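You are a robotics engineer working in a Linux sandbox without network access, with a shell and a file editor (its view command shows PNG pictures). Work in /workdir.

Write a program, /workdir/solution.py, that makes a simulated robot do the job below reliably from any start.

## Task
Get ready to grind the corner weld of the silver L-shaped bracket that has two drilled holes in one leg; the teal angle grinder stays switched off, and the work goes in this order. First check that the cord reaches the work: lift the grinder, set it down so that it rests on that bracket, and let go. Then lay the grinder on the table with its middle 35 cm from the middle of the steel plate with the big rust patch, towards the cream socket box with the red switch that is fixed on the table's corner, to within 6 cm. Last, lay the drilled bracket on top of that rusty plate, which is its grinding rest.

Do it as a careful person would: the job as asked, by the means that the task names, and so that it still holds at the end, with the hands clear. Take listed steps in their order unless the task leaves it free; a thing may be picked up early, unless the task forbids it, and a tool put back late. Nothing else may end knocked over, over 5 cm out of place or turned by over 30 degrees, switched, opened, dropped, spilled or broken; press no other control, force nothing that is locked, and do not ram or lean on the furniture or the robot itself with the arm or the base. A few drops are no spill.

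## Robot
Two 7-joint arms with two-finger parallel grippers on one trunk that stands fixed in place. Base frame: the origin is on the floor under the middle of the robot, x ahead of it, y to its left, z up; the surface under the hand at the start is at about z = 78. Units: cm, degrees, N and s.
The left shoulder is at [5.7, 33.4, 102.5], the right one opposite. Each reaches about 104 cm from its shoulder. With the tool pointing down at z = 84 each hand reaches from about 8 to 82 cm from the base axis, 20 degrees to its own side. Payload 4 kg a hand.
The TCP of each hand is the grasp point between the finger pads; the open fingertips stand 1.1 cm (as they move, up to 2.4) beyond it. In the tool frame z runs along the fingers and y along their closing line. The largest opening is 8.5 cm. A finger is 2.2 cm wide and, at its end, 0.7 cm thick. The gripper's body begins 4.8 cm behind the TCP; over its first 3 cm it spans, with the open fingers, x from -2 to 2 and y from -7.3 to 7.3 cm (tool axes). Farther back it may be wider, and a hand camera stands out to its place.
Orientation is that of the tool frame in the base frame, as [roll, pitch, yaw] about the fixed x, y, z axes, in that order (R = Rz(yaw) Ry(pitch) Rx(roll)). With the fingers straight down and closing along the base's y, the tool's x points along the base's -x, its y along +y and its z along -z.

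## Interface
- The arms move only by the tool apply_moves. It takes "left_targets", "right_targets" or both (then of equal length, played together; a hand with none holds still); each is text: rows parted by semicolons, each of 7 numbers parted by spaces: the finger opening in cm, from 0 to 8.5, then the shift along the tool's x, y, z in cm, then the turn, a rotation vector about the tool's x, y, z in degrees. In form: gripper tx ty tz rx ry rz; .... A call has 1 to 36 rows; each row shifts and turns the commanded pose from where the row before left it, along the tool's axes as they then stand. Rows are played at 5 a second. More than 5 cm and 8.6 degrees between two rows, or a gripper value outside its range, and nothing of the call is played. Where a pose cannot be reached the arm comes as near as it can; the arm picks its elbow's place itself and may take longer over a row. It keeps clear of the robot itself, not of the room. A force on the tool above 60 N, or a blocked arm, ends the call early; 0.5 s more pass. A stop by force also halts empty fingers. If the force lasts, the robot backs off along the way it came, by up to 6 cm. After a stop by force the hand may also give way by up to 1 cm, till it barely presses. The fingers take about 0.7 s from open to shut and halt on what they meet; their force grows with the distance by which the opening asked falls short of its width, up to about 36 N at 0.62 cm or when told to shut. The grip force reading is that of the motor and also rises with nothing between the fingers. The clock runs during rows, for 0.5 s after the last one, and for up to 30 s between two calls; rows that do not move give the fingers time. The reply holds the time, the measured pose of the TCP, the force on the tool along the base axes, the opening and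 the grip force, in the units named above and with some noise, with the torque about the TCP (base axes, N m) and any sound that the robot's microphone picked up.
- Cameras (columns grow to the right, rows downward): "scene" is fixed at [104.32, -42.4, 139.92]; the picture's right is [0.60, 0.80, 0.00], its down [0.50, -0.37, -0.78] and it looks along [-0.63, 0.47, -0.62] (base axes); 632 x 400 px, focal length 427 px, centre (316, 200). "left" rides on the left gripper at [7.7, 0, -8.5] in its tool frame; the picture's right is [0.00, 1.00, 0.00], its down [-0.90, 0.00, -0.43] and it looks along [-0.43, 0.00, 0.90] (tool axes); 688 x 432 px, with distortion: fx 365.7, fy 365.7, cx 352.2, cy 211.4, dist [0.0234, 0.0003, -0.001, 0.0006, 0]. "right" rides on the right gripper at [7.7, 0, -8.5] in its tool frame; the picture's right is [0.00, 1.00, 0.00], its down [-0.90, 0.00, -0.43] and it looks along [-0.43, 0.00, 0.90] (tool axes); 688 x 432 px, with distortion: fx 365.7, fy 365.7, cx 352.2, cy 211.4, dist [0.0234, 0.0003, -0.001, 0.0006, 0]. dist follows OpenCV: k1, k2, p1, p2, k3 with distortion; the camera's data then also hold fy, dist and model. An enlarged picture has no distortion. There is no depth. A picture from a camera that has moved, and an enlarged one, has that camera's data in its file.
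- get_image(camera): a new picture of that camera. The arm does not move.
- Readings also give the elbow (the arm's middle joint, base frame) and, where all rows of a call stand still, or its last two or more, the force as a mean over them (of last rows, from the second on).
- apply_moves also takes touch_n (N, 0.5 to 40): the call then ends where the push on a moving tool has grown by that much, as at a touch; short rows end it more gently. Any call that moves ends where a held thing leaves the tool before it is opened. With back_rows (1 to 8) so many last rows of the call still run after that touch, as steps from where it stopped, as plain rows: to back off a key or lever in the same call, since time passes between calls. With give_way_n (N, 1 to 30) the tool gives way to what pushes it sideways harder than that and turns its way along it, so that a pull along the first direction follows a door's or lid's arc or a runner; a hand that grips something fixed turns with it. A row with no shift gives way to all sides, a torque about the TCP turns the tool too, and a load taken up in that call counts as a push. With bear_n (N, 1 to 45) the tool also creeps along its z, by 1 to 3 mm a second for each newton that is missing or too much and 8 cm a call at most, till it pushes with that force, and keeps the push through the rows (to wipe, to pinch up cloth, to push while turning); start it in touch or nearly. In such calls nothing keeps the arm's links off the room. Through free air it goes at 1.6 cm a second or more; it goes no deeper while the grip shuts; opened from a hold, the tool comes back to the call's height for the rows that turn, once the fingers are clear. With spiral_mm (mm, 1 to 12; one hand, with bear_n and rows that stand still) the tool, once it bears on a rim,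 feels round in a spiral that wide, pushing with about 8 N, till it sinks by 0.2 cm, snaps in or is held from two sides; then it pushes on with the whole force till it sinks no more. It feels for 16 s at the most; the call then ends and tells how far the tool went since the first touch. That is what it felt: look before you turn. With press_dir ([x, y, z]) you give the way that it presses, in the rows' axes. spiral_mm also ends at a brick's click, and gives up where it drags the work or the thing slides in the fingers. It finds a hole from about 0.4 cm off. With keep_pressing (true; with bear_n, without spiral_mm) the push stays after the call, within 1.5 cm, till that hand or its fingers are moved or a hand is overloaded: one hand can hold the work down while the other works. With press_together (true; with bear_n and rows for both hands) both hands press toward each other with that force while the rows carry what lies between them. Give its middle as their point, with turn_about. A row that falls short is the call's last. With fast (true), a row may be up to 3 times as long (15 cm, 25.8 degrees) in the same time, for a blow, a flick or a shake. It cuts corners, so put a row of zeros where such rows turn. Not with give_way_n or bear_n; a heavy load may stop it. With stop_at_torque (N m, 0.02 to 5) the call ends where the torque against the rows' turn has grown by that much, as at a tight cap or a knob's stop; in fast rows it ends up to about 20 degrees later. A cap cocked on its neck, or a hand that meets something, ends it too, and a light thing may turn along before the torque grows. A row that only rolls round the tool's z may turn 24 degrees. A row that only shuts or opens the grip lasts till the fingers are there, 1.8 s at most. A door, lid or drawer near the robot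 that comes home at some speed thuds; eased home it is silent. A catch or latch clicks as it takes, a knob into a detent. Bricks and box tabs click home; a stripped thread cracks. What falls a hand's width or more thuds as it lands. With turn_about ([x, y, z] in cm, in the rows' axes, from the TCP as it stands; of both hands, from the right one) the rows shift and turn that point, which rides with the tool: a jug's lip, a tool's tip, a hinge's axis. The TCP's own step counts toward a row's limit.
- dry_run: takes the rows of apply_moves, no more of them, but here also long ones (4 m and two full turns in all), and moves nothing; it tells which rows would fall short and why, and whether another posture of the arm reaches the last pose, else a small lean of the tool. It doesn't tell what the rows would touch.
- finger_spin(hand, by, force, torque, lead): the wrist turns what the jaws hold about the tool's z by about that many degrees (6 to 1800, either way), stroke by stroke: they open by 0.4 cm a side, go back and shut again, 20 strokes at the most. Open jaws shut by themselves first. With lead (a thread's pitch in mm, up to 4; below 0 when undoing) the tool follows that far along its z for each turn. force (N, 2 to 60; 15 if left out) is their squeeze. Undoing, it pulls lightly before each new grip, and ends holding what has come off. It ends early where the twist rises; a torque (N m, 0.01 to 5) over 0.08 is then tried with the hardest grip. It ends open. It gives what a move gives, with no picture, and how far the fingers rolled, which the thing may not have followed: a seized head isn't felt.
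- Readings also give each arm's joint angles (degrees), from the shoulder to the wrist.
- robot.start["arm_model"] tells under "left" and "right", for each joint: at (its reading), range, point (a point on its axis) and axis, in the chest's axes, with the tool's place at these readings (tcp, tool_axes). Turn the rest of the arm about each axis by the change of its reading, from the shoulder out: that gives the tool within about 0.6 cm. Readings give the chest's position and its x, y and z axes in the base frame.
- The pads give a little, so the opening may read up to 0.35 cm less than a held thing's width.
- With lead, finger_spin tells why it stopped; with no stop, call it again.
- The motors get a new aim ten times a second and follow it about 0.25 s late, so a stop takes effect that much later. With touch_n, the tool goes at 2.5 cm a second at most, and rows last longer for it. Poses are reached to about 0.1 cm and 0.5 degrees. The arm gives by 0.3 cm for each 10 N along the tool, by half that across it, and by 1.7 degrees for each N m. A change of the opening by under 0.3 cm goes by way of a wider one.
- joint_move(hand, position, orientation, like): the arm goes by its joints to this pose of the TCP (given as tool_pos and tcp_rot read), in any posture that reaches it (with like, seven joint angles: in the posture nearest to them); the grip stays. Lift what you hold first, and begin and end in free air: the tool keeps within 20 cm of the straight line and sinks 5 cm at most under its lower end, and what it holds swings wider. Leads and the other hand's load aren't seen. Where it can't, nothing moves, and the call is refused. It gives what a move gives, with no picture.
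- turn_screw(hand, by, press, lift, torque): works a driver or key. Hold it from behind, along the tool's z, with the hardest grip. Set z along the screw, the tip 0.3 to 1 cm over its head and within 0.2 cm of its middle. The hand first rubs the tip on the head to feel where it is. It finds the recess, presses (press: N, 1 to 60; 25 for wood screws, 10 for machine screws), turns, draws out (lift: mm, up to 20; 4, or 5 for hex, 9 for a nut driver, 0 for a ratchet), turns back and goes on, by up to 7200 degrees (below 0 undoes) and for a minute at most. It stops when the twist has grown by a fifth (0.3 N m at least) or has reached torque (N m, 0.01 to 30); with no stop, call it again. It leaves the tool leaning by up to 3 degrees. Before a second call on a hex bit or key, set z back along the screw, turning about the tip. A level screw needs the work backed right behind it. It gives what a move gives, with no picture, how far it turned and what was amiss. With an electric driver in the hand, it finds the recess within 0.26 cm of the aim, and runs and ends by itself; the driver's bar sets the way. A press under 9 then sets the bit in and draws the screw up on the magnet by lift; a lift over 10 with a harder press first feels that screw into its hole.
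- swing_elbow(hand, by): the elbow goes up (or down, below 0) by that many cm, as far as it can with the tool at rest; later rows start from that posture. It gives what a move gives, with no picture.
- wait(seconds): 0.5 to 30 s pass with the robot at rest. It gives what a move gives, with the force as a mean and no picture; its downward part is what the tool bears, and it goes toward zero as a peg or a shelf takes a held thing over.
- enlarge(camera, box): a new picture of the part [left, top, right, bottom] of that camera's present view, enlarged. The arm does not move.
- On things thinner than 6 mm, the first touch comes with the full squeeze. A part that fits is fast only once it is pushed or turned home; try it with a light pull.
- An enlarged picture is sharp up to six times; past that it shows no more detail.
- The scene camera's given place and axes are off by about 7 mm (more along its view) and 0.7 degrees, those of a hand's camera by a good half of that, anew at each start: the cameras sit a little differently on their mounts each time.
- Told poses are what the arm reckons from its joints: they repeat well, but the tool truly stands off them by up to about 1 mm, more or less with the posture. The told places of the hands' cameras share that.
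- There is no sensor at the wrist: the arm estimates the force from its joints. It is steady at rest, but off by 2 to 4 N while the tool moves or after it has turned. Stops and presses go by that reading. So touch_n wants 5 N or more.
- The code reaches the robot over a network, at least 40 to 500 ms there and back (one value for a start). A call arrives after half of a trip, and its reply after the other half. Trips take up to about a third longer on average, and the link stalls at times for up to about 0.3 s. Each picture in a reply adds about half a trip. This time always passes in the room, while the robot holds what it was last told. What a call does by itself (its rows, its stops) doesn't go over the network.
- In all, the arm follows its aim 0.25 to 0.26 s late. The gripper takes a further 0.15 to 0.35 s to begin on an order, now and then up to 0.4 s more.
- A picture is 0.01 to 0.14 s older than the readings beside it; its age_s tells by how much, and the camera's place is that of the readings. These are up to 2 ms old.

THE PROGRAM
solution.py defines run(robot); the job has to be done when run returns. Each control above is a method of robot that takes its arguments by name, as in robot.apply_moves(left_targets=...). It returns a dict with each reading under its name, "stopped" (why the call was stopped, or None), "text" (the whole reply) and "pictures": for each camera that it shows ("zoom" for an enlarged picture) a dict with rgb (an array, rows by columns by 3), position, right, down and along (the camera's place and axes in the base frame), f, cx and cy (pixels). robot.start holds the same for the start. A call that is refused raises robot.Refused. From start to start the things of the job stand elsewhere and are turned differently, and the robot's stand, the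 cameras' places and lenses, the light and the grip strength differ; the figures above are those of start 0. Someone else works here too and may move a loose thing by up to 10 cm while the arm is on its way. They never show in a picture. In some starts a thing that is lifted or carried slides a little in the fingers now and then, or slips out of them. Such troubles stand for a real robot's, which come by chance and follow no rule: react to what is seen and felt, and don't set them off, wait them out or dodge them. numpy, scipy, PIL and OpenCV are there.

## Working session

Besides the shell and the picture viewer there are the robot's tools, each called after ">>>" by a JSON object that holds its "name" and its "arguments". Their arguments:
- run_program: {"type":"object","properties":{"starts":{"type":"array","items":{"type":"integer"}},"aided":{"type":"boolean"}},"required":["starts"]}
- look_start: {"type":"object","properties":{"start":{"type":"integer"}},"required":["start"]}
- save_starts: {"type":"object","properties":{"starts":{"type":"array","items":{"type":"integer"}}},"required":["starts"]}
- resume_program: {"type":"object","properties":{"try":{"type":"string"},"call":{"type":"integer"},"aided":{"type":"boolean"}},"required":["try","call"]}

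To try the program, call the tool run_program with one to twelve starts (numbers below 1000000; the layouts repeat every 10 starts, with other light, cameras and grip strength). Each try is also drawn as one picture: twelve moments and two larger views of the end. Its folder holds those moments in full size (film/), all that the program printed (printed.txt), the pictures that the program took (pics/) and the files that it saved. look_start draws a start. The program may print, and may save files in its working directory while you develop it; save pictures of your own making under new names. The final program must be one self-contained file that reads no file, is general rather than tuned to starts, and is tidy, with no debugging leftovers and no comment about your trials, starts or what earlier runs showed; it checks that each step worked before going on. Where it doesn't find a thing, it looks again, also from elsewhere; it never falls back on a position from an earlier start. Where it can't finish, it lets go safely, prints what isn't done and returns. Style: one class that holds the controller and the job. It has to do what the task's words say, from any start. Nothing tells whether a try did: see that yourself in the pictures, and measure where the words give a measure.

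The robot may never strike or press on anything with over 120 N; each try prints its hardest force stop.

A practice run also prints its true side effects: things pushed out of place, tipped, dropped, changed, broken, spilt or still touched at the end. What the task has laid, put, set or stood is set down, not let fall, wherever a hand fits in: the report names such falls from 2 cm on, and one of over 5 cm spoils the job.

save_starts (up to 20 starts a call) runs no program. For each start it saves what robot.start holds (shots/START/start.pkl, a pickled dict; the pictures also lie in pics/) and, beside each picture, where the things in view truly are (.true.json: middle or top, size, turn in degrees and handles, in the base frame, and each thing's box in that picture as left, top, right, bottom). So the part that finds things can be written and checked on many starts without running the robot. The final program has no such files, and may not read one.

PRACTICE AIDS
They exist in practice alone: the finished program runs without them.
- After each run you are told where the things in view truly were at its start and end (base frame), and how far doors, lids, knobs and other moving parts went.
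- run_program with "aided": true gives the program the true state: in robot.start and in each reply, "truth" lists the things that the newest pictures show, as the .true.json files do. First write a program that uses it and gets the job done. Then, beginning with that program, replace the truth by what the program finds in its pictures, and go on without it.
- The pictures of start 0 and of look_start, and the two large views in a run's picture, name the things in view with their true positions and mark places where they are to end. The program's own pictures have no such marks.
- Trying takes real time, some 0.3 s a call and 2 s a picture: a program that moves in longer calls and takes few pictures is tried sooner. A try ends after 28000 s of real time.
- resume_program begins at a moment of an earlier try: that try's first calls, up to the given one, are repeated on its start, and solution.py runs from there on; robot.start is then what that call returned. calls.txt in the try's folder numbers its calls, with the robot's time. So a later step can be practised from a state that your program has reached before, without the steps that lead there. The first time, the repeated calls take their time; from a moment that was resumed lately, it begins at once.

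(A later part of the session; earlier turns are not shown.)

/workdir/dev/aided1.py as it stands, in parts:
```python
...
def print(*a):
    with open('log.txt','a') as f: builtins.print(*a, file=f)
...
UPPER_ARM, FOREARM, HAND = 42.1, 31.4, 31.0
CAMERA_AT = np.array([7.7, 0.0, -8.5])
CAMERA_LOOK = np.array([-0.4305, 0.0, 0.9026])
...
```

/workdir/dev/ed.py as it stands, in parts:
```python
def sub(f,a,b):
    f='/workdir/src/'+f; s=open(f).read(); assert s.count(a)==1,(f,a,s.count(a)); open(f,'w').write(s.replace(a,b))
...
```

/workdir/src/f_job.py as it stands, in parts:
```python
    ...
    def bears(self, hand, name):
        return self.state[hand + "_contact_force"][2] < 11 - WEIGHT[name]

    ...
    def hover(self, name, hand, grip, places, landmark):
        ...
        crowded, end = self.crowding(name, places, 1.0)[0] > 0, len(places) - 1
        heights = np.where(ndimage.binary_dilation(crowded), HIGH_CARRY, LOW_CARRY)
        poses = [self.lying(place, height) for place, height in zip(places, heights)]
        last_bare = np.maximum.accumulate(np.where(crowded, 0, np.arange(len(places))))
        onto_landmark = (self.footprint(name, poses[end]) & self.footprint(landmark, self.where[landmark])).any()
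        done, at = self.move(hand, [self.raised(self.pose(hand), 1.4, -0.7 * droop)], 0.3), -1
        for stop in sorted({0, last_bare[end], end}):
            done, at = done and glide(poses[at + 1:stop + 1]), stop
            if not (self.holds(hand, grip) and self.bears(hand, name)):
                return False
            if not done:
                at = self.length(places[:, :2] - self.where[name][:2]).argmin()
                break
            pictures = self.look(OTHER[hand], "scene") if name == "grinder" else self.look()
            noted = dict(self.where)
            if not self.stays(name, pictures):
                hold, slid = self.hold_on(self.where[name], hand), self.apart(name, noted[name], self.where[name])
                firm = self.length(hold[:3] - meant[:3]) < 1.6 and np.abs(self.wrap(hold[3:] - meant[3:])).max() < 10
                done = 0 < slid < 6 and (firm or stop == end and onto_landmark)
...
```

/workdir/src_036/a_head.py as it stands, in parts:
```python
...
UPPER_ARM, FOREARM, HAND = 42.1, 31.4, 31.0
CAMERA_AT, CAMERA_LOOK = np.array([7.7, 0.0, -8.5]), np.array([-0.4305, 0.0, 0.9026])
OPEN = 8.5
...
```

>>> {"name": "resume_program", "arguments": {"try": "038_start608", "call": 76, "aided": true}}

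```text
start 608: the program ran to its end; ended at 190 s after 1 calls; force stops 0; side effects: grinder is still touched; picture: runs/042_start608/film.png
truly, at the start (base frame, cm): angle grinder middle [28.7, -29.3, 81.3], turned 84.0 degrees; drilled steel bracket middle [33.5, 15.0, 79.3], turned -83.0 degrees; work table top [60.0, 10.0, 78.0], turned -90.0 degrees; rusty base plate middle [57.5, 8.8, 78.4], turned -90.0 degrees; coarse grinding disc middle [30.0, -17.9, 86.3], turned 84.0 degrees; grinder switch middle [32.3, -27.5, 81.0], slid to -0.0 (shut 0.0, open 1.0); fine grinding disc middle [50.0, -50.0, 78.9], turned -90.0 degrees; weld spatter middle [38.0, 40.9, 78.1], turned -130.0 degrees; fibre sanding disc middle [73.2, -48.2, 78.2], turned -60.0 degrees; fibre sanding disc middle [74.0, -49.1, 78.4], turned -20.0 degrees; fibre sanding disc middle [71.2, -53.5, 78.1], turned -90.0 degrees; steel bracket middle [50.7, 44.1, 79.3], turned -83.0 degrees; small bolt middle [83.5, -40.0, 78.4], turned -90.0 degrees
truly, at the end (base frame, cm): angle grinder middle [38.9, -0.1, 81.3], turned -20.0 degrees; drilled steel bracket middle [33.5, 15.0, 79.3], turned -83.0 degrees; work table top [60.0, 10.0, 78.0], turned -90.0 degrees; rusty base plate middle [57.5, 8.8, 78.4], turned -90.0 degrees; grinder switch middle [39.8, -4.0, 81.0], slid to -0.0 (shut 0.0, open 1.0); coarse grinding disc middle [49.6, -3.9, 86.3], turned -20.0 degrees; fine grinding disc middle [50.0, -50.0, 78.9], turned -90.0 degrees; weld spatter middle [38.0, 40.9, 78.1], turned -130.0 degrees
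truly, parts that move: grinder switch slides from 0 (shut) to 10 (open) mm: -0 at the start, -0 to -0 on the way, -0 at the end
stopped in row 5 (left hand): the force on the tool changed by as much as was asked; the commanded pose now lies on the row's line, as far along as the tool got None
left [41.94, -2.22, 85.28] [1.2, 2.4, 0.6] 7.8 0.1
right [40.01, -46.95, 114.0] [0.5, -1.3, -1.6] 8.52 0.1
[('angle grinder', [38.9, -0.1, 81.3], -19.0), ('drilled steel bracket', [33.5, 15.0, 79.3], -83.0)]
```

```bash
cd /workdir && cp solution_final_038.py solution.py && cmp solution.py runs/038_start600/solution.py && echo restored
```

```text
restored
```

```bash
cd /workdir; cmp solution.py runs/038_start609/solution.py && echo same-as-tested; grep -c '^class ' solution.py; grep -n -E '#DEV|open\(|pickle|truth|np\.load|imread|imwrite' solution.py; grep -n 'print(' solution.py; python3 - <<'E'
import ast,re
s=open('/workdir/solution.py').read(); t=ast.parse(s)
defs=[n.name for n in ast.walk(t) if isinstance(n,ast.FunctionDef)]
consts=set(re.findall(r'\b[A-Z][A-Z_]{3,}\b',s.split('class Job')[0]))
print('unused:',[d for d in [*defs,*consts] if len(re.findall(r'\b%s\b'%d,s))<2], 'triple blanks:', s.count('\n\n\n\n'))
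E
```

```text
same-as-tested
1
391:            clutter &= ~ndimage.binary_dilation(self.footprint(name, self.where[name]), iterations=margin)
397:    def footprint(self, name, pose):
507:                self.clutter |= self.footprint("bracket", guess)
653:        others = np.any([self.footprint(n, self.where[n]) for n in STACK if n != name], 0)
657:            outside += np.maximum(10 - ndimage.distance_transform_edt(~self.footprint("grinder", self.where["grinder"])), 0)
847:        onto_landmark = (self.footprint(name, poses[end]) & self.footprint(landmark, self.where[landmark])).any()
994:        clutter = ndimage.binary_dilation(self.clutter | self.footprint("grinder", self.where["grinder"]), iterations=3)
996:        return [(pose, extra + 5 * (clutter & self.footprint("bracket", pose)).sum())
1027:            print("Stopped: %s. Not done: %s." % (trouble, undone or "the last check"))
1029:            print("The job is done.")
unused: ['__init__', 'CAMERA_LOOK'] triple blanks: 0
```

```bash
cd /workdir && cat > solution.py <<'E'
def run(robot):
    s = robot.start
    print(s["left_tool_pos"], s["left_contact_force"], s["left_gripper_width"])
E
python3 - <<'E'
import glob,re,numpy as np
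# force after the first small lift and after the next call, in logged runs
rows=[]
for f in sorted(glob.glob('/workdir/runs/03[3467]_*/log.txt')):
    L=[l.split() for l in open(f) if l.startswith('#') and l.split()[2]=='a']
    for a,b,c,d in zip(L,L[1:],L[2:],L[3:]):
        if float(a[14])>8.3 and 7.4<float(b[14])<7.8 and float(c[6])-float(b[6])>0.5:
            F1,F2=np.array(c[10:13],float),np.array(d[10:13],float)
            rows.append((F1[2],np.linalg.norm(F2-F1),float(c[6])-float(b[6]),F2[2],f[14:26]))
rows.sort(reverse=True); print(len(rows))
for r in rows[:14]: print(np.round(r[:4],1),r[4])
E
```

```text
102
[-10.    8.1   1.1 -18. ] 034_start541
[-13.    4.7   1.4 -10. ] 034_start541
[-14.    6.4   1.5 -18. ] 037_start535
[-14.    4.1   1.4 -18. ] 034_start551
[-15.    5.2   1.3 -20. ] 036_start551
[-15.    4.1   1.5 -17. ] 033_start518
[-15.    2.2   1.5 -15. ] 037_start536
[-16.    5.5   1.5 -18. ] 037_start611
[-16.    5.1   1.3 -19. ] 034_start541
[-16.    3.7   1.4 -19. ] 033_start514
[-16.    3.6   1.2 -19. ] 033_start517
[-16.    2.4   1.5 -18. ] 036_start526
[-16.    2.2   1.3 -17. ] 033_start517
[-17.    5.5   0.9 -12. ] 037_start536
```

>>> {"name": "resume_program", "arguments": {"try": "038_start602", "call": 122}}

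```text
start 602: the program ran to its end; ended at 270 s after 0 calls; force stops 0; side effects: grinder is still touched; grinder/cap is still touched; picture: runs/043_start602/film.png
truly, at the start (base frame, cm): angle grinder middle [64.1, -23.1, 81.3], turned 141.0 degrees; drilled steel bracket middle [43.5, 10.0, 79.3], turned -83.0 degrees; work table top [70.0, 5.0, 78.0], turned -90.0 degrees; rusty base plate middle [75.3, 7.2, 78.4], turned -90.0 degrees; weld spatter middle [48.0, 35.9, 78.1], turned -130.0 degrees; coarse grinding disc middle [55.3, -15.9, 86.3], turned 141.0 degrees; steel bracket middle [60.7, 39.1, 79.3], turned -83.0 degrees; grinder switch middle [64.5, -19.2, 81.0], slid to -0.0 (shut 0.0, open 1.0); fine grinding disc middle [60.0, -55.0, 78.9], turned -90.0 degrees
truly, at the end (base frame, cm): angle grinder middle [48.4, 13.0, 85.9], turned -20.0 degrees; drilled steel bracket middle [43.5, 10.0, 79.3], turned -83.0 degrees; work table top [70.0, 5.0, 78.0], turned -90.0 degrees; rusty base plate middle [75.3, 7.2, 78.4], turned -90.0 degrees; coarse grinding disc middle [59.2, 9.0, 90.6], turned -20.0 degrees; grinder switch middle [49.3, 9.1, 85.5], slid to -0.0 (shut 0.0, open 1.0); weld spatter middle [48.0, 35.9, 78.1], turned -130.0 degrees; steel bracket middle [60.7, 39.1, 79.3], turned -83.0 degrees; fine grinding disc middle [60.0, -55.0, 78.9], turned -90.0 degrees
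truly, parts that move: grinder switch slides from 0 (shut) to 10 (open) mm: -0 at the start, -0 to -0 on the way, -0 at the end
[55.85, 10.26, 86.48] [1.3, -3.3, -15.2] 7.6
```

```bash
cd /workdir && cp solution_final_038.py solution.py && echo restored
```

```text
restored
```

```bash
cd /workdir && PYTHONPATH=dev python3 - <<'E'
from ed import *
sub('a_head.py','CAMERA_AT, CAMERA_LOOK = np.array([7.7, 0.0, -8.5]), np.array([-0.4305, 0.0, 0.9026])','CAMERA_AT = np.array([7.7, 0.0, -8.5])')
sub('f_job.py','''self.bears(hand, name)):
                return False''','''self.bears(hand, name)):
                print("The %s slipped and has to be taken again." % name)
                return False''')
E
./build.sh final && diff solution_final_038.py solution.py; cp solution.py solution_final_044.py
```

```text
1034 solution.py
23c23
< CAMERA_AT, CAMERA_LOOK = np.array([7.7, 0.0, -8.5]), np.array([-0.4305, 0.0, 0.9026])
---
> CAMERA_AT = np.array([7.7, 0.0, -8.5])
851a852
>                 print("The %s slipped and has to be taken again." % name)
```

>>> {"name": "run_program", "arguments": {"starts": [700,701,702,703,704,705,706,707,708,709]}}

```text
start 700: the program ran to its end; ended at 286 s after 151 calls; force stops 0; side effects: none; picture: runs/044_start700/film.png
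truly, at the start (base frame, cm): angle grinder middle [66.9, -15.7, 81.3], turned -82.0 degrees; drilled steel bracket middle [33.5, 10.0, 79.3], turned -83.0 degrees; work table top [60.0, 5.0, 78.0], turned -90.0 degrees; rusty base plate middle [57.3, 18.1, 78.4], turned -90.0 degrees; coarse grinding disc middle [68.5, -27.0, 86.3], turned -82.0 degrees; grinder switch middle [63.9, -18.3, 81.0], slid to -0.0 (shut 0.0, open 1.0); weld spatter middle [38.0, 35.9, 78.1], turned -130.0 degrees; steel bracket middle [50.7, 39.1, 79.3], turned -83.0 degrees; weld spatter middle [36.1, 48.5, 78.1], turned -170.0 degrees; fine grinding disc middle [50.0, -55.0, 78.9], turned -90.0 degrees
truly, at the end (base frame, cm): angle grinder middle [72.2, -13.4, 81.3], turned -26.0 degrees; drilled steel bracket middle [60.4, 14.7, 80.0], turned 0.0 degrees; work table top [60.0, 5.0, 78.0], turned -90.0 degrees; rusty base plate middle [57.3, 18.1, 78.4], turned -90.0 degrees; steel bracket middle [50.7, 39.1, 79.3], turned -83.0 degrees; fine grinding disc middle [50.0, -55.0, 78.9], turned -90.0 degrees; weld spatter middle [38.0, 35.9, 78.1], turned -130.0 degrees; steel bracket middle [52.0, 63.9, 79.3], turned -70.0 degrees
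truly, parts that move: grinder switch slides from 0 (shut) to 10 (open) mm: -0 at the start, -0 to -0 on the way, -0 at the end
The job is done.

start 701: the program ran to its end; ended at 413 s after 214 calls; force stops 0; side effects: none; picture: runs/044_start701/film.png
truly, at the start (base frame, cm): angle grinder middle [79.5, -20.0, 81.3], turned 177.0 degrees; drilled steel bracket middle [33.5, 15.0, 79.3], turned -83.0 degrees; work table top [60.0, 10.0, 78.0], turned -90.0 degrees; rusty base plate middle [57.1, 17.4, 78.4], turned -90.0 degrees; fine grinding disc middle [50.0, -50.0, 78.9], turned -90.0 degrees; steel bracket middle [50.7, 44.1, 79.3], turned -83.0 degrees
truly, at the end (base frame, cm): angle grinder middle [72.7, -13.9, 81.3], turned -25.0 degrees; drilled steel bracket middle [60.0, 13.8, 80.0], turned 0.0 degrees; work table top [60.0, 10.0, 78.0], turned -90.0 degrees; rusty base plate middle [57.1, 17.4, 78.4], turned -90.0 degrees; steel bracket middle [50.7, 44.1, 79.3], turned -83.0 degrees; fine grinding disc middle [50.0, -50.0, 78.9], turned -90.0 degrees; weld spatter middle [37.9, 40.9, 78.1], turned -130.0 degrees; steel bracket middle [51.9, 68.9, 79.3], turned -70.0 degrees
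truly, parts that move: grinder switch slides from 0 (shut) to 10 (open) mm: -0 at the start, -0 to -0 on the way, -0 at the end; socket switch turns from -10 (shut) to 10 (open) degrees: 10 at the start, 10 to 10 on the way, 10 at the end
The job is done.

start 702: the program ran to its end; ended at 483 s after 224 calls; force stops 0; side effects: none; picture: runs/044_start702/film.png
truly, at the start (base frame, cm): angle grinder middle [64.1, -23.1, 81.3], turned 141.0 degrees; drilled steel bracket middle [43.5, 10.0, 79.3], turned -83.0 degrees; work table top [70.0, 5.0, 78.0], turned -90.0 degrees; rusty base plate middle [75.3, 7.2, 78.4], turned -90.0 degrees; coarse grinding disc middle [55.3, -15.9, 86.3], turned 141.0 degrees; weld spatter middle [47.9, 35.9, 78.1], turned -130.0 degrees; steel bracket middle [60.7, 39.1, 79.3], turned -83.0 degrees; weld spatter middle [46.1, 48.5, 78.1], turned -170.0 degrees
truly, at the end (base frame, cm): angle grinder middle [89.6, -24.6, 81.3], turned 0.0 degrees; drilled steel bracket middle [78.1, 3.8, 80.0], turned 0.0 degrees; work table top [70.0, 5.0, 78.0], turned -90.0 degrees; rusty base plate middle [75.3, 7.2, 78.4], turned -90.0 degrees; steel bracket middle [60.7, 39.1, 79.3], turned -83.0 degrees; weld spatter middle [47.9, 35.9, 78.1], turned -130.0 degrees; fine grinding disc middle [60.0, -55.0, 78.9], turned -90.0 degrees; steel bracket middle [61.9, 63.9, 79.3], turned -70.0 degrees
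truly, parts that move: grinder switch slides from 0 (shut) to 10 (open) mm: -0 at the start, -0 to -0 on the way, 0 at the end
The job is done.

start 703: the program ran to its end; ended at 496 s after 257 calls; force stops 0; side effects: none; picture: runs/044_start703/film.png
truly, at the start (base frame, cm): angle grinder middle [70.2, -28.1, 81.3], turned 57.0 degrees; drilled steel bracket middle [38.5, 10.0, 79.3], turned -83.0 degrees; work table top [65.0, 5.0, 78.0], turned -90.0 degrees; rusty base plate middle [62.1, 14.6, 78.4], turned -90.0 degrees; weld spatter middle [43.0, 35.9, 78.1], turned -130.0 degrees; steel bracket middle [55.7, 39.1, 79.3], turned -83.0 degrees; coarse grinding disc middle [76.5, -18.6, 86.3], turned 57.0 degrees; grinder switch middle [74.2, -28.1, 81.0], slid to -0.0 (shut 0.0, open 1.0); fine grinding disc middle [55.0, -55.0, 78.9], turned -90.0 degrees
truly, at the end (base frame, cm): angle grinder middle [77.9, -16.5, 81.3], turned 0.0 degrees; drilled steel bracket middle [65.2, 11.1, 80.0], turned 0.0 degrees; work table top [65.0, 5.0, 78.0], turned -90.0 degrees; rusty base plate middle [62.1, 14.6, 78.4], turned -90.0 degrees; steel bracket middle [55.7, 39.1, 79.3], turned -83.0 degrees; weld spatter middle [43.0, 35.9, 78.1], turned -130.0 degrees; fine grinding disc middle [55.0, -55.0, 78.9], turned -90.0 degrees; steel bracket middle [57.0, 63.9, 79.3], turned -70.0 degrees
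truly, parts that move: grinder switch slides from 0 (shut) to 10 (open) mm: -0 at the start, -0 to -0 on the way, -0 at the end
The job is done.

start 704: the program ran to its end; ended at 478 s after 248 calls; force stops 0; side effects: none; picture: runs/044_start704/film.png
truly, at the start (base frame, cm): angle grinder middle [65.0, -21.6, 81.3], turned 70.0 degrees; drilled steel bracket middle [43.5, 10.0, 79.3], turned -83.0 degrees; work table top [70.0, 5.0, 78.0], turned -90.0 degrees; rusty base plate middle [64.6, 12.7, 78.4], turned -90.0 degrees; coarse grinding disc middle [68.9, -10.8, 86.3], turned 70.0 degrees; grinder switch middle [68.9, -20.6, 81.0], slid to -0.0 (shut 0.0, open 1.0); weld spatter middle [48.0, 35.9, 78.1], turned -130.0 degrees; spindle lock button middle [67.9, -11.0, 78.8], slid to -0.0 (shut 0.0, open 0.4); steel bracket middle [60.7, 39.1, 79.3], turned -83.0 degrees; fine grinding disc middle [60.0, -55.0, 78.9], turned -90.0 degrees; weld spatter middle [46.1, 48.5, 78.1], turned -170.0 degrees
truly, at the end (base frame, cm): angle grinder middle [81.9, -18.7, 81.3], turned 4.0 degrees; drilled steel bracket middle [67.7, 9.3, 80.0], turned 0.0 degrees; work table top [70.0, 5.0, 78.0], turned -90.0 degrees; rusty base plate middle [64.6, 12.7, 78.4], turned -90.0 degrees; steel bracket middle [60.7, 39.1, 79.3], turned -83.0 degrees; weld spatter middle [48.0, 35.9, 78.1], turned -130.0 degrees; fine grinding disc middle [60.0, -55.0, 78.9], turned -90.0 degrees; steel bracket middle [62.0, 63.9, 79.3], turned -70.0 degrees
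truly, parts that move: grinder switch slides from 0 (shut) to 10 (open) mm: -0 at the start, -0 to -0 on the way, -0 at the end; spindle lock button slides from 0 (shut) to 4 (open) mm: -0 at the start, -0 to -0 on the way, -0 at the end
The grinder slipped and has to be taken again.
The job is done.

start 705: the program ran to its end; ended at 453 s after 237 calls; force stops 0; side effects: none; picture: runs/044_start705/film.png
truly, at the start (base frame, cm): angle grinder middle [65.4, -34.8, 81.3], turned 9.0 degrees; drilled steel bracket middle [38.5, 10.0, 79.3], turned -83.0 degrees; work table top [65.0, 5.0, 78.0], turned -90.0 degrees; rusty base plate middle [68.0, 13.0, 78.4], turned -90.0 degrees; grinder switch middle [68.1, -37.8, 81.0], slid to -0.0 (shut 0.0, open 1.0); coarse grinding disc middle [76.7, -33.1, 86.3], turned 9.0 degrees; weld spatter middle [43.0, 35.9, 78.1], turned -130.0 degrees; steel bracket middle [55.7, 39.1, 79.3], turned -83.0 degrees; fine grinding disc middle [55.0, -55.0, 78.9], turned -90.0 degrees; weld spatter middle [41.1, 48.5, 78.1], turned -170.0 degrees
truly, at the end (base frame, cm): angle grinder middle [82.0, -18.8, 81.3], turned 0.0 degrees; drilled steel bracket middle [70.9, 9.2, 80.0], turned 0.0 degrees; work table top [65.0, 5.0, 78.0], turned -90.0 degrees; rusty base plate middle [68.0, 13.0, 78.4], turned -90.0 degrees; steel bracket middle [55.7, 39.1, 79.3], turned -83.0 degrees; weld spatter middle [43.0, 35.9, 78.1], turned -130.0 degrees; fine grinding disc middle [55.0, -55.0, 78.9], turned -90.0 degrees; steel bracket middle [57.0, 63.9, 79.3], turned -70.0 degrees
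truly, parts that move: grinder switch slides from 0 (shut) to 10 (open) mm: -0 at the start, -0 to -0 on the way, -0 at the end
The job is done.

start 706: the program ran to its end; ended at 432 s after 239 calls; force stops 0; side effects: none; picture: runs/044_start706/film.png
truly, at the start (base frame, cm): angle grinder middle [37.8, -45.8, 81.3], turned 91.0 degrees; drilled steel bracket middle [33.5, 10.0, 79.3], turned -83.0 degrees; work table top [60.0, 5.0, 78.0], turned -90.0 degrees; rusty base plate middle [64.8, 3.4, 78.4], turned -90.0 degrees; coarse grinding disc middle [37.6, -34.5, 86.3], turned 91.0 degrees; grinder switch middle [41.1, -43.6, 81.0], slid to -0.0 (shut 0.0, open 1.0); steel bracket middle [50.7, 39.1, 79.3], turned -83.0 degrees; fine grinding disc middle [50.0, -55.0, 78.9], turned -90.0 degrees
truly, at the end (base frame, cm): angle grinder middle [80.1, -28.9, 81.3], turned -26.0 degrees; drilled steel bracket middle [67.9, -0.3, 80.0], turned 0.0 degrees; work table top [60.0, 5.0, 78.0], turned -90.0 degrees; rusty base plate middle [64.8, 3.4, 78.4], turned -90.0 degrees; steel bracket middle [50.7, 39.1, 79.3], turned -83.0 degrees; fine grinding disc middle [50.0, -55.0, 78.9], turned -90.0 degrees; weld spatter middle [38.0, 35.9, 78.1], turned -130.0 degrees; steel bracket middle [52.0, 63.9, 79.3], turned -70.0 degrees
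truly, parts that move: grinder switch slides from 0 (shut) to 10 (open) mm: -0 at the start, -0 to -0 on the way, -0 at the end
The job is done.

start 707: the program ran to its end; ended at 472 s after 226 calls; force stops 0; side effects: none; picture: runs/044_start707/film.png
truly, at the start (base frame, cm): angle grinder middle [64.9, -21.4, 81.3], turned 82.0 degrees; drilled steel bracket middle [38.5, 10.0, 79.3], turned -83.0 degrees; work table top [65.0, 5.0, 78.0], turned -90.0 degrees; rusty base plate middle [67.3, 9.8, 78.4], turned -90.0 degrees; coarse grinding disc middle [66.4, -10.1, 86.3], turned 82.0 degrees; grinder switch middle [68.5, -19.6, 81.0], slid to -0.0 (shut 0.0, open 1.0); weld spatter middle [43.0, 35.9, 78.1], turned -130.0 degrees; steel bracket middle [55.7, 39.1, 79.3], turned -83.0 degrees; fine grinding disc middle [55.0, -55.0, 78.9], turned -90.0 degrees; weld spatter middle [41.1, 48.5, 78.1], turned -170.0 degrees
truly, at the end (base frame, cm): angle grinder middle [82.0, -22.0, 81.3], turned 0.0 degrees; drilled steel bracket middle [70.1, 6.2, 80.0], turned 0.0 degrees; work table top [65.0, 5.0, 78.0], turned -90.0 degrees; rusty base plate middle [67.3, 9.8, 78.4], turned -90.0 degrees; steel bracket middle [55.7, 39.1, 79.3], turned -83.0 degrees; weld spatter middle [43.0, 35.9, 78.1], turned -130.0 degrees; fine grinding disc middle [55.0, -55.0, 78.9], turned -90.0 degrees; steel bracket middle [57.0, 63.9, 79.3], turned -70.0 degrees
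truly, parts that move: grinder switch slides from 0 (shut) to 10 (open) mm: -0 at the start, -0 to -0 on the way, -0 at the end
The job is done.

start 708: the program ran to its end; ended at 471 s after 227 calls; force stops 0; side effects: none; picture: runs/044_start708/film.png
truly, at the start (base frame, cm): angle grinder middle [28.7, -29.3, 81.3], turned 84.0 degrees; drilled steel bracket middle [33.5, 15.0, 79.3], turned -83.0 degrees; work table top [60.0, 10.0, 78.0], turned -90.0 degrees; rusty base plate middle [57.5, 8.8, 78.4], turned -90.0 degrees; coarse grinding disc middle [30.0, -17.9, 86.3], turned 84.0 degrees; grinder switch middle [32.3, -27.5, 81.0], slid to -0.0 (shut 0.0, open 1.0); weld spatter middle [37.9, 40.9, 78.1], turned -130.0 degrees; steel bracket middle [50.7, 44.1, 79.3], turned -83.0 degrees
truly, at the end (base frame, cm): angle grinder middle [74.7, -21.4, 81.3], turned -1.0 degrees; drilled steel bracket middle [60.2, 5.1, 80.0], turned 0.0 degrees; work table top [60.0, 10.0, 78.0], turned -90.0 degrees; rusty base plate middle [57.5, 8.8, 78.4], turned -90.0 degrees; steel bracket middle [50.7, 44.1, 79.3], turned -83.0 degrees; fine grinding disc middle [50.0, -50.0, 78.9], turned -90.0 degrees; weld spatter middle [37.9, 40.9, 78.1], turned -130.0 degrees; steel bracket middle [51.9, 68.9, 79.3], turned -70.0 degrees
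truly, parts that move: grinder switch slides from 0 (shut) to 10 (open) mm: -0 at the start, -0 to -0 on the way, -0 at the end; socket switch turns from -10 (shut) to 10 (open) degrees: 10 at the start, 10 to 10 on the way, 10 at the end
The job is done.

start 709: the program ran to its end; ended at 439 s after 208 calls; force stops 0; side effects: none; picture: runs/044_start709/film.png
truly, at the start (base frame, cm): angle grinder middle [65.0, -33.1, 81.3], turned -156.0 degrees; drilled steel bracket middle [43.5, 10.0, 79.3], turned -83.0 degrees; work table top [70.0, 5.0, 78.0], turned -90.0 degrees; rusty base plate middle [68.8, 5.3, 78.4], turned -90.0 degrees; weld spatter middle [47.9, 35.9, 78.1], turned -130.0 degrees; steel bracket middle [60.7, 39.1, 79.3], turned -83.0 degrees; coarse grinding disc middle [54.6, -37.8, 86.3], turned -156.0 degrees; fine grinding disc middle [60.0, -55.0, 78.9], turned -90.0 degrees
truly, at the end (base frame, cm): angle grinder middle [85.9, -25.5, 81.3], turned 0.0 degrees; drilled steel bracket middle [71.8, 1.9, 80.0], turned 0.0 degrees; work table top [70.0, 5.0, 78.0], turned -90.0 degrees; rusty base plate middle [68.8, 5.3, 78.4], turned -90.0 degrees; steel bracket middle [60.7, 39.1, 79.3], turned -83.0 degrees; weld spatter middle [47.9, 35.9, 78.1], turned -130.0 degrees; fine grinding disc middle [60.0, -55.0, 78.9], turned -90.0 degrees; steel bracket middle [61.9, 63.9, 79.3], turned -70.0 degrees
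truly, parts that move: grinder switch slides from 0 (shut) to 10 (open) mm: -0 at the start, -0 to -0 on the way, -0 at the end
The job is done.
```

```bash
cd /workdir; cmp solution.py runs/044_start700/solution.py && echo same-as-tested; python3 - <<'E'
import numpy as np
G=[(72.2,-13.4),(72.7,-13.9),(89.6,-24.6),(77.9,-16.5),(81.9,-18.7),(82,-18.8),(80.1,-28.9),(82,-22),(74.7,-21.4),(85.9,-25.5)]
P=[(57.3,18.1),(57.1,17.4),(75.3,7.2),(62.1,14.6),(64.6,12.7),(68,13),(64.8,3.4),(67.3,9.8),(57.5,8.8),(68.8,5.3)]
T=[(60,5),(60,10),(70,5),(65,5),(70,5),(65,5),(60,5),(65,5),(60,10),(70,5)]
for s,(g,p,t) in enumerate(zip(*map(np.array,(G,P,T))),700):
    b=t+[36,-68.2]; spot=p+35*(b-p)/np.linalg.norm(b-p)
    print(s,'from plate %.1f'%np.linalg.norm(g-p),'off spot %.1f'%np.linalg.norm(g-spot),'off drawn mark %.1f'%np.linalg.norm(g-p-[15.6,-31.3]))
E
for s in 700 701 702 703 704 705 706 707 708 709; do echo -n "$s: "; awk '{c=substr($4,1,1); printf "%s", c}' runs/044_start$s/calls.txt | cut -c24- | sed 's/d/ |d/g'; done; python3 dev/rest.py 044 >/dev/null
```

```text
same-as-tested
700 from plate 34.8 off spot 0.2 off drawn mark 0.7
701 from plate 35.0 off spot 0.5 off drawn mark 0.0
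702 from plate 34.9 off spot 0.4 off drawn mark 1.4
703 from plate 34.9 off spot 0.3 off drawn mark 0.3
704 from plate 35.9 off spot 0.9 off drawn mark 1.7
705 from plate 34.7 off spot 0.3 off drawn mark 1.7
706 from plate 35.7 off spot 0.8 off drawn mark 1.0
707 from plate 35.0 off spot 0.0 off drawn mark 1.0
708 from plate 34.8 off spot 0.3 off drawn mark 1.9
709 from plate 35.2 off spot 0.4 off drawn mark 1.6
700: ggjgggag |daaggaaaaaaggaaggaaggaawawawaaaaagggwjgggag |daaggaaaggaaaggaaaaawaaaaagggjjgggag |daaggaaagggaagggaaaaaaagggaawaaaaagggjggg
701: ggjgggag |daaggaaaaaaaaaaaaawaaaaagggjjgggag |daaggaaaggaaggaaggaawawawaaaaagggwjgggag |daaggaaaggaaaggaawaaaaaaaagggjjgggag |daaggaaaggaaggaaaawawaaaaagggjjgggag |daaggaaagggaaaaaaaagggaawaaaaagggjggg
702: ggjgggag |daaggaaaaaaggaaaaaaaaaaaggaawawawaaaaagggjjgggag |daaggaaaggaaaggaawawawaaaaagggwjgggag |daaggaaaggaaggaaaawawawawaaaaagggjjgggag |daaggaaaawaaaaagggjgggsag |dsasaggaaagggaagggaaaaaaagggaawaaaaagggjggg
703: gggjgggag |daaggaaaaggawaaaaagggjgggag |daaggaaaggaaaaaaaggaawawawaaaaagggjjgggag |daaggaaaggaaggaawawawawaaaaagggwjgggag |daaggaaaggaaggaawawawaaaaagggjjgggag |daaggaaaggaaaggaaaawawawawawaaaaagggjgggag |daaggaaagggaaaaaaaagggaawawawaaaaagggjggg
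704: ggjgggag |daaggaaaaggaaaaaaaasaggaawawawaaaaagggjjgggag |daaggaaaggaaggaawawawawaaaaagggwjgggag |daaggaaaggaaggaawaaaaagggjjgggag |daaggaaawaaaaagggjgggag |daaggaaaggaaaggaaaawawawawaaaaagggjgggag |daaggaaagggaaaaaaaagggaawawaaaaagggjggg
705: ggjgggag |daaggaaaggaaaasaggaawawawaaasaagggjjgggag |daaggaaaggaaggaawawawaaaaagggwjgggag |daaggaaaggaaggaawawawaaaaagggjjgggag |daaggaaaggaaaggaaaaawawawawawaaaaagggjjgggag |daaggaaagggaagggaaaaaaagggaawaaaaagggjgggjgggjggg
706: ggjgggag |daaggaaaggaaaaaaaaaaggaawawawaaaaagggjjgggag |dsaaggaaaggaaggaaaggaawawawawaaaaagggwjgggag |daaggaaaggaaawawawaaaaagggjjgggag |dsaaggaaaggaaaggaaaawawawawawawaaaaagggjgggag |daaggaaagggaaagggaaaaagggaawawaaaaagggjggg
707: ggjgggag |daaggaaaaaggaaaaaaaaaggaawawaaaaagggjjgggag |daaggasaaggaaaggaawawawawaaaaagggwjgggag |daaggaaaggaaggaawawawaaaaagggjjgggag |daaggaaaggaaaggaaaaawaaaaagggjgggag |daaggaaagggaagggaaaaaaagggaawaaaaagggjggg
708: ggjgggag |daaggaaawaaaaagggjjgggsag |daaggaaaggaaaaaaaaaasaggaaaggaawawawaaaaagggwjgggag |daaggaaaggaaaggaawawawaaaaagggjjgggag |daaggaaaggaaaggaaawawawawawawaaaaagggjjgggag |daaggaaagggaaaaaaaagggaawawaaaaagggjggg
709: ggjgggag |daaggaaaaaaawaaaaagggjjgggag |daaggaaaaaggaaaggaaaaggaawawawaaaaagggwjgggag |daaggaaaggaaggaawaaaaagggjjgggag |daaggaaaggaaaggaaaaawaaaaagggjgggag |daaggaaagggaaaaaaaagggaawaaaaagggjggg
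```

View /tmp/a.png

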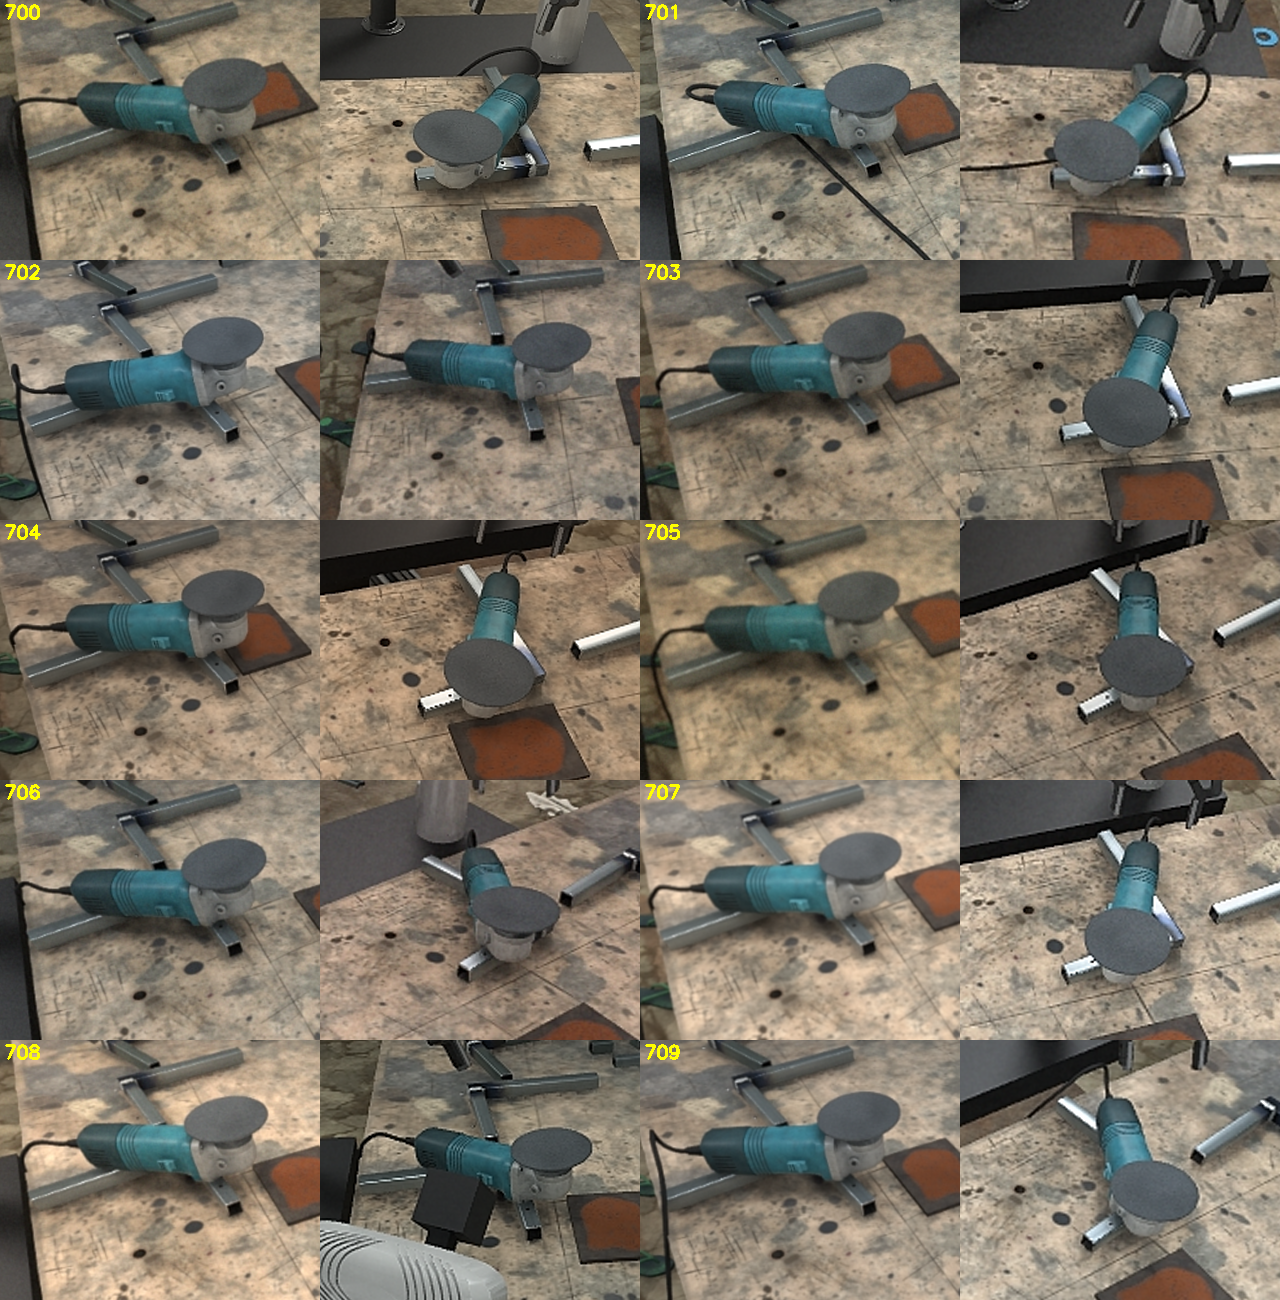

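View /workdir/runs/044_start704/film.png

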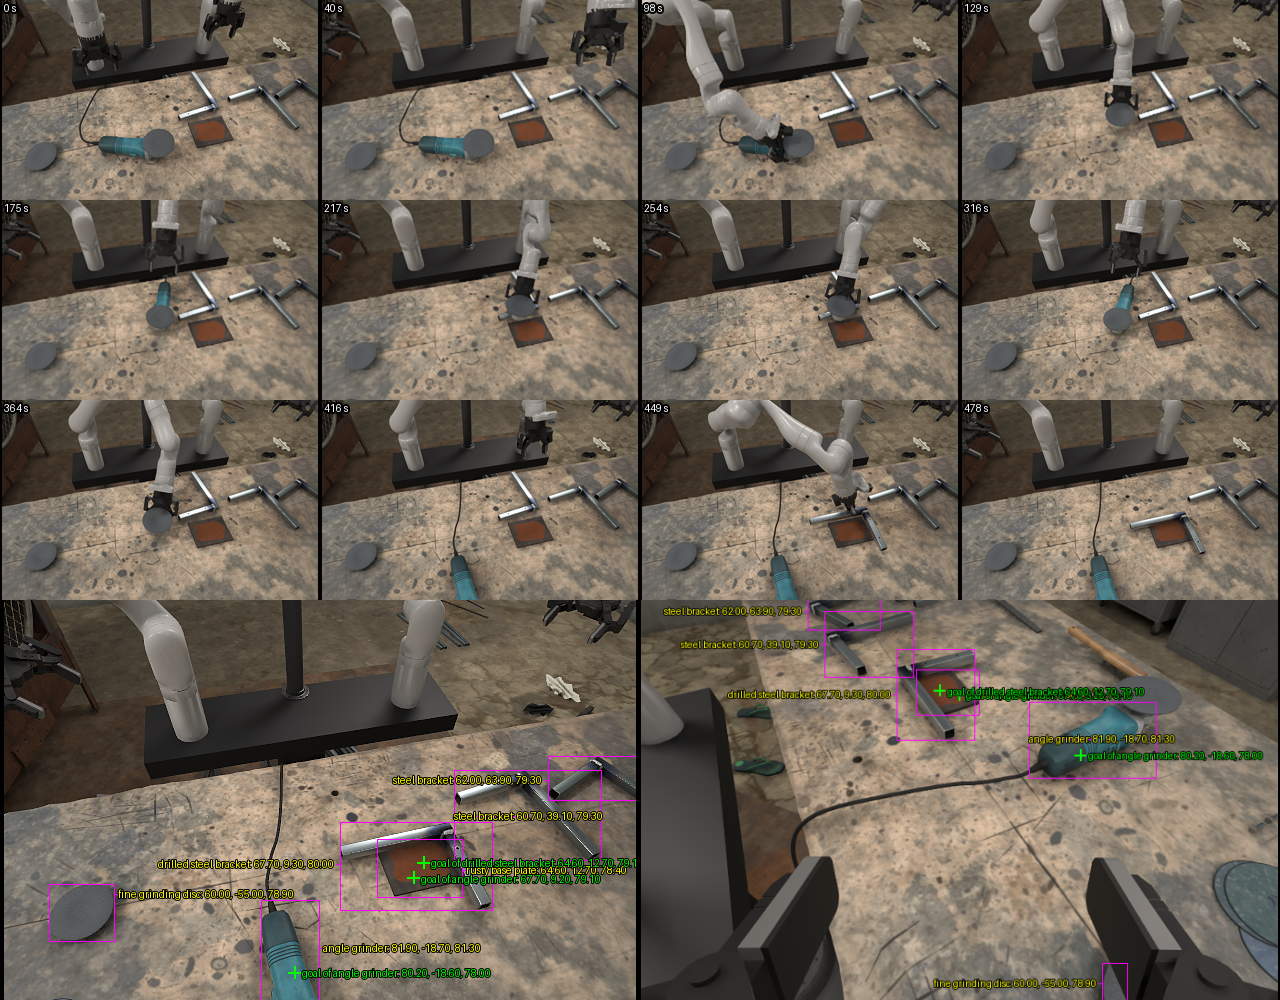

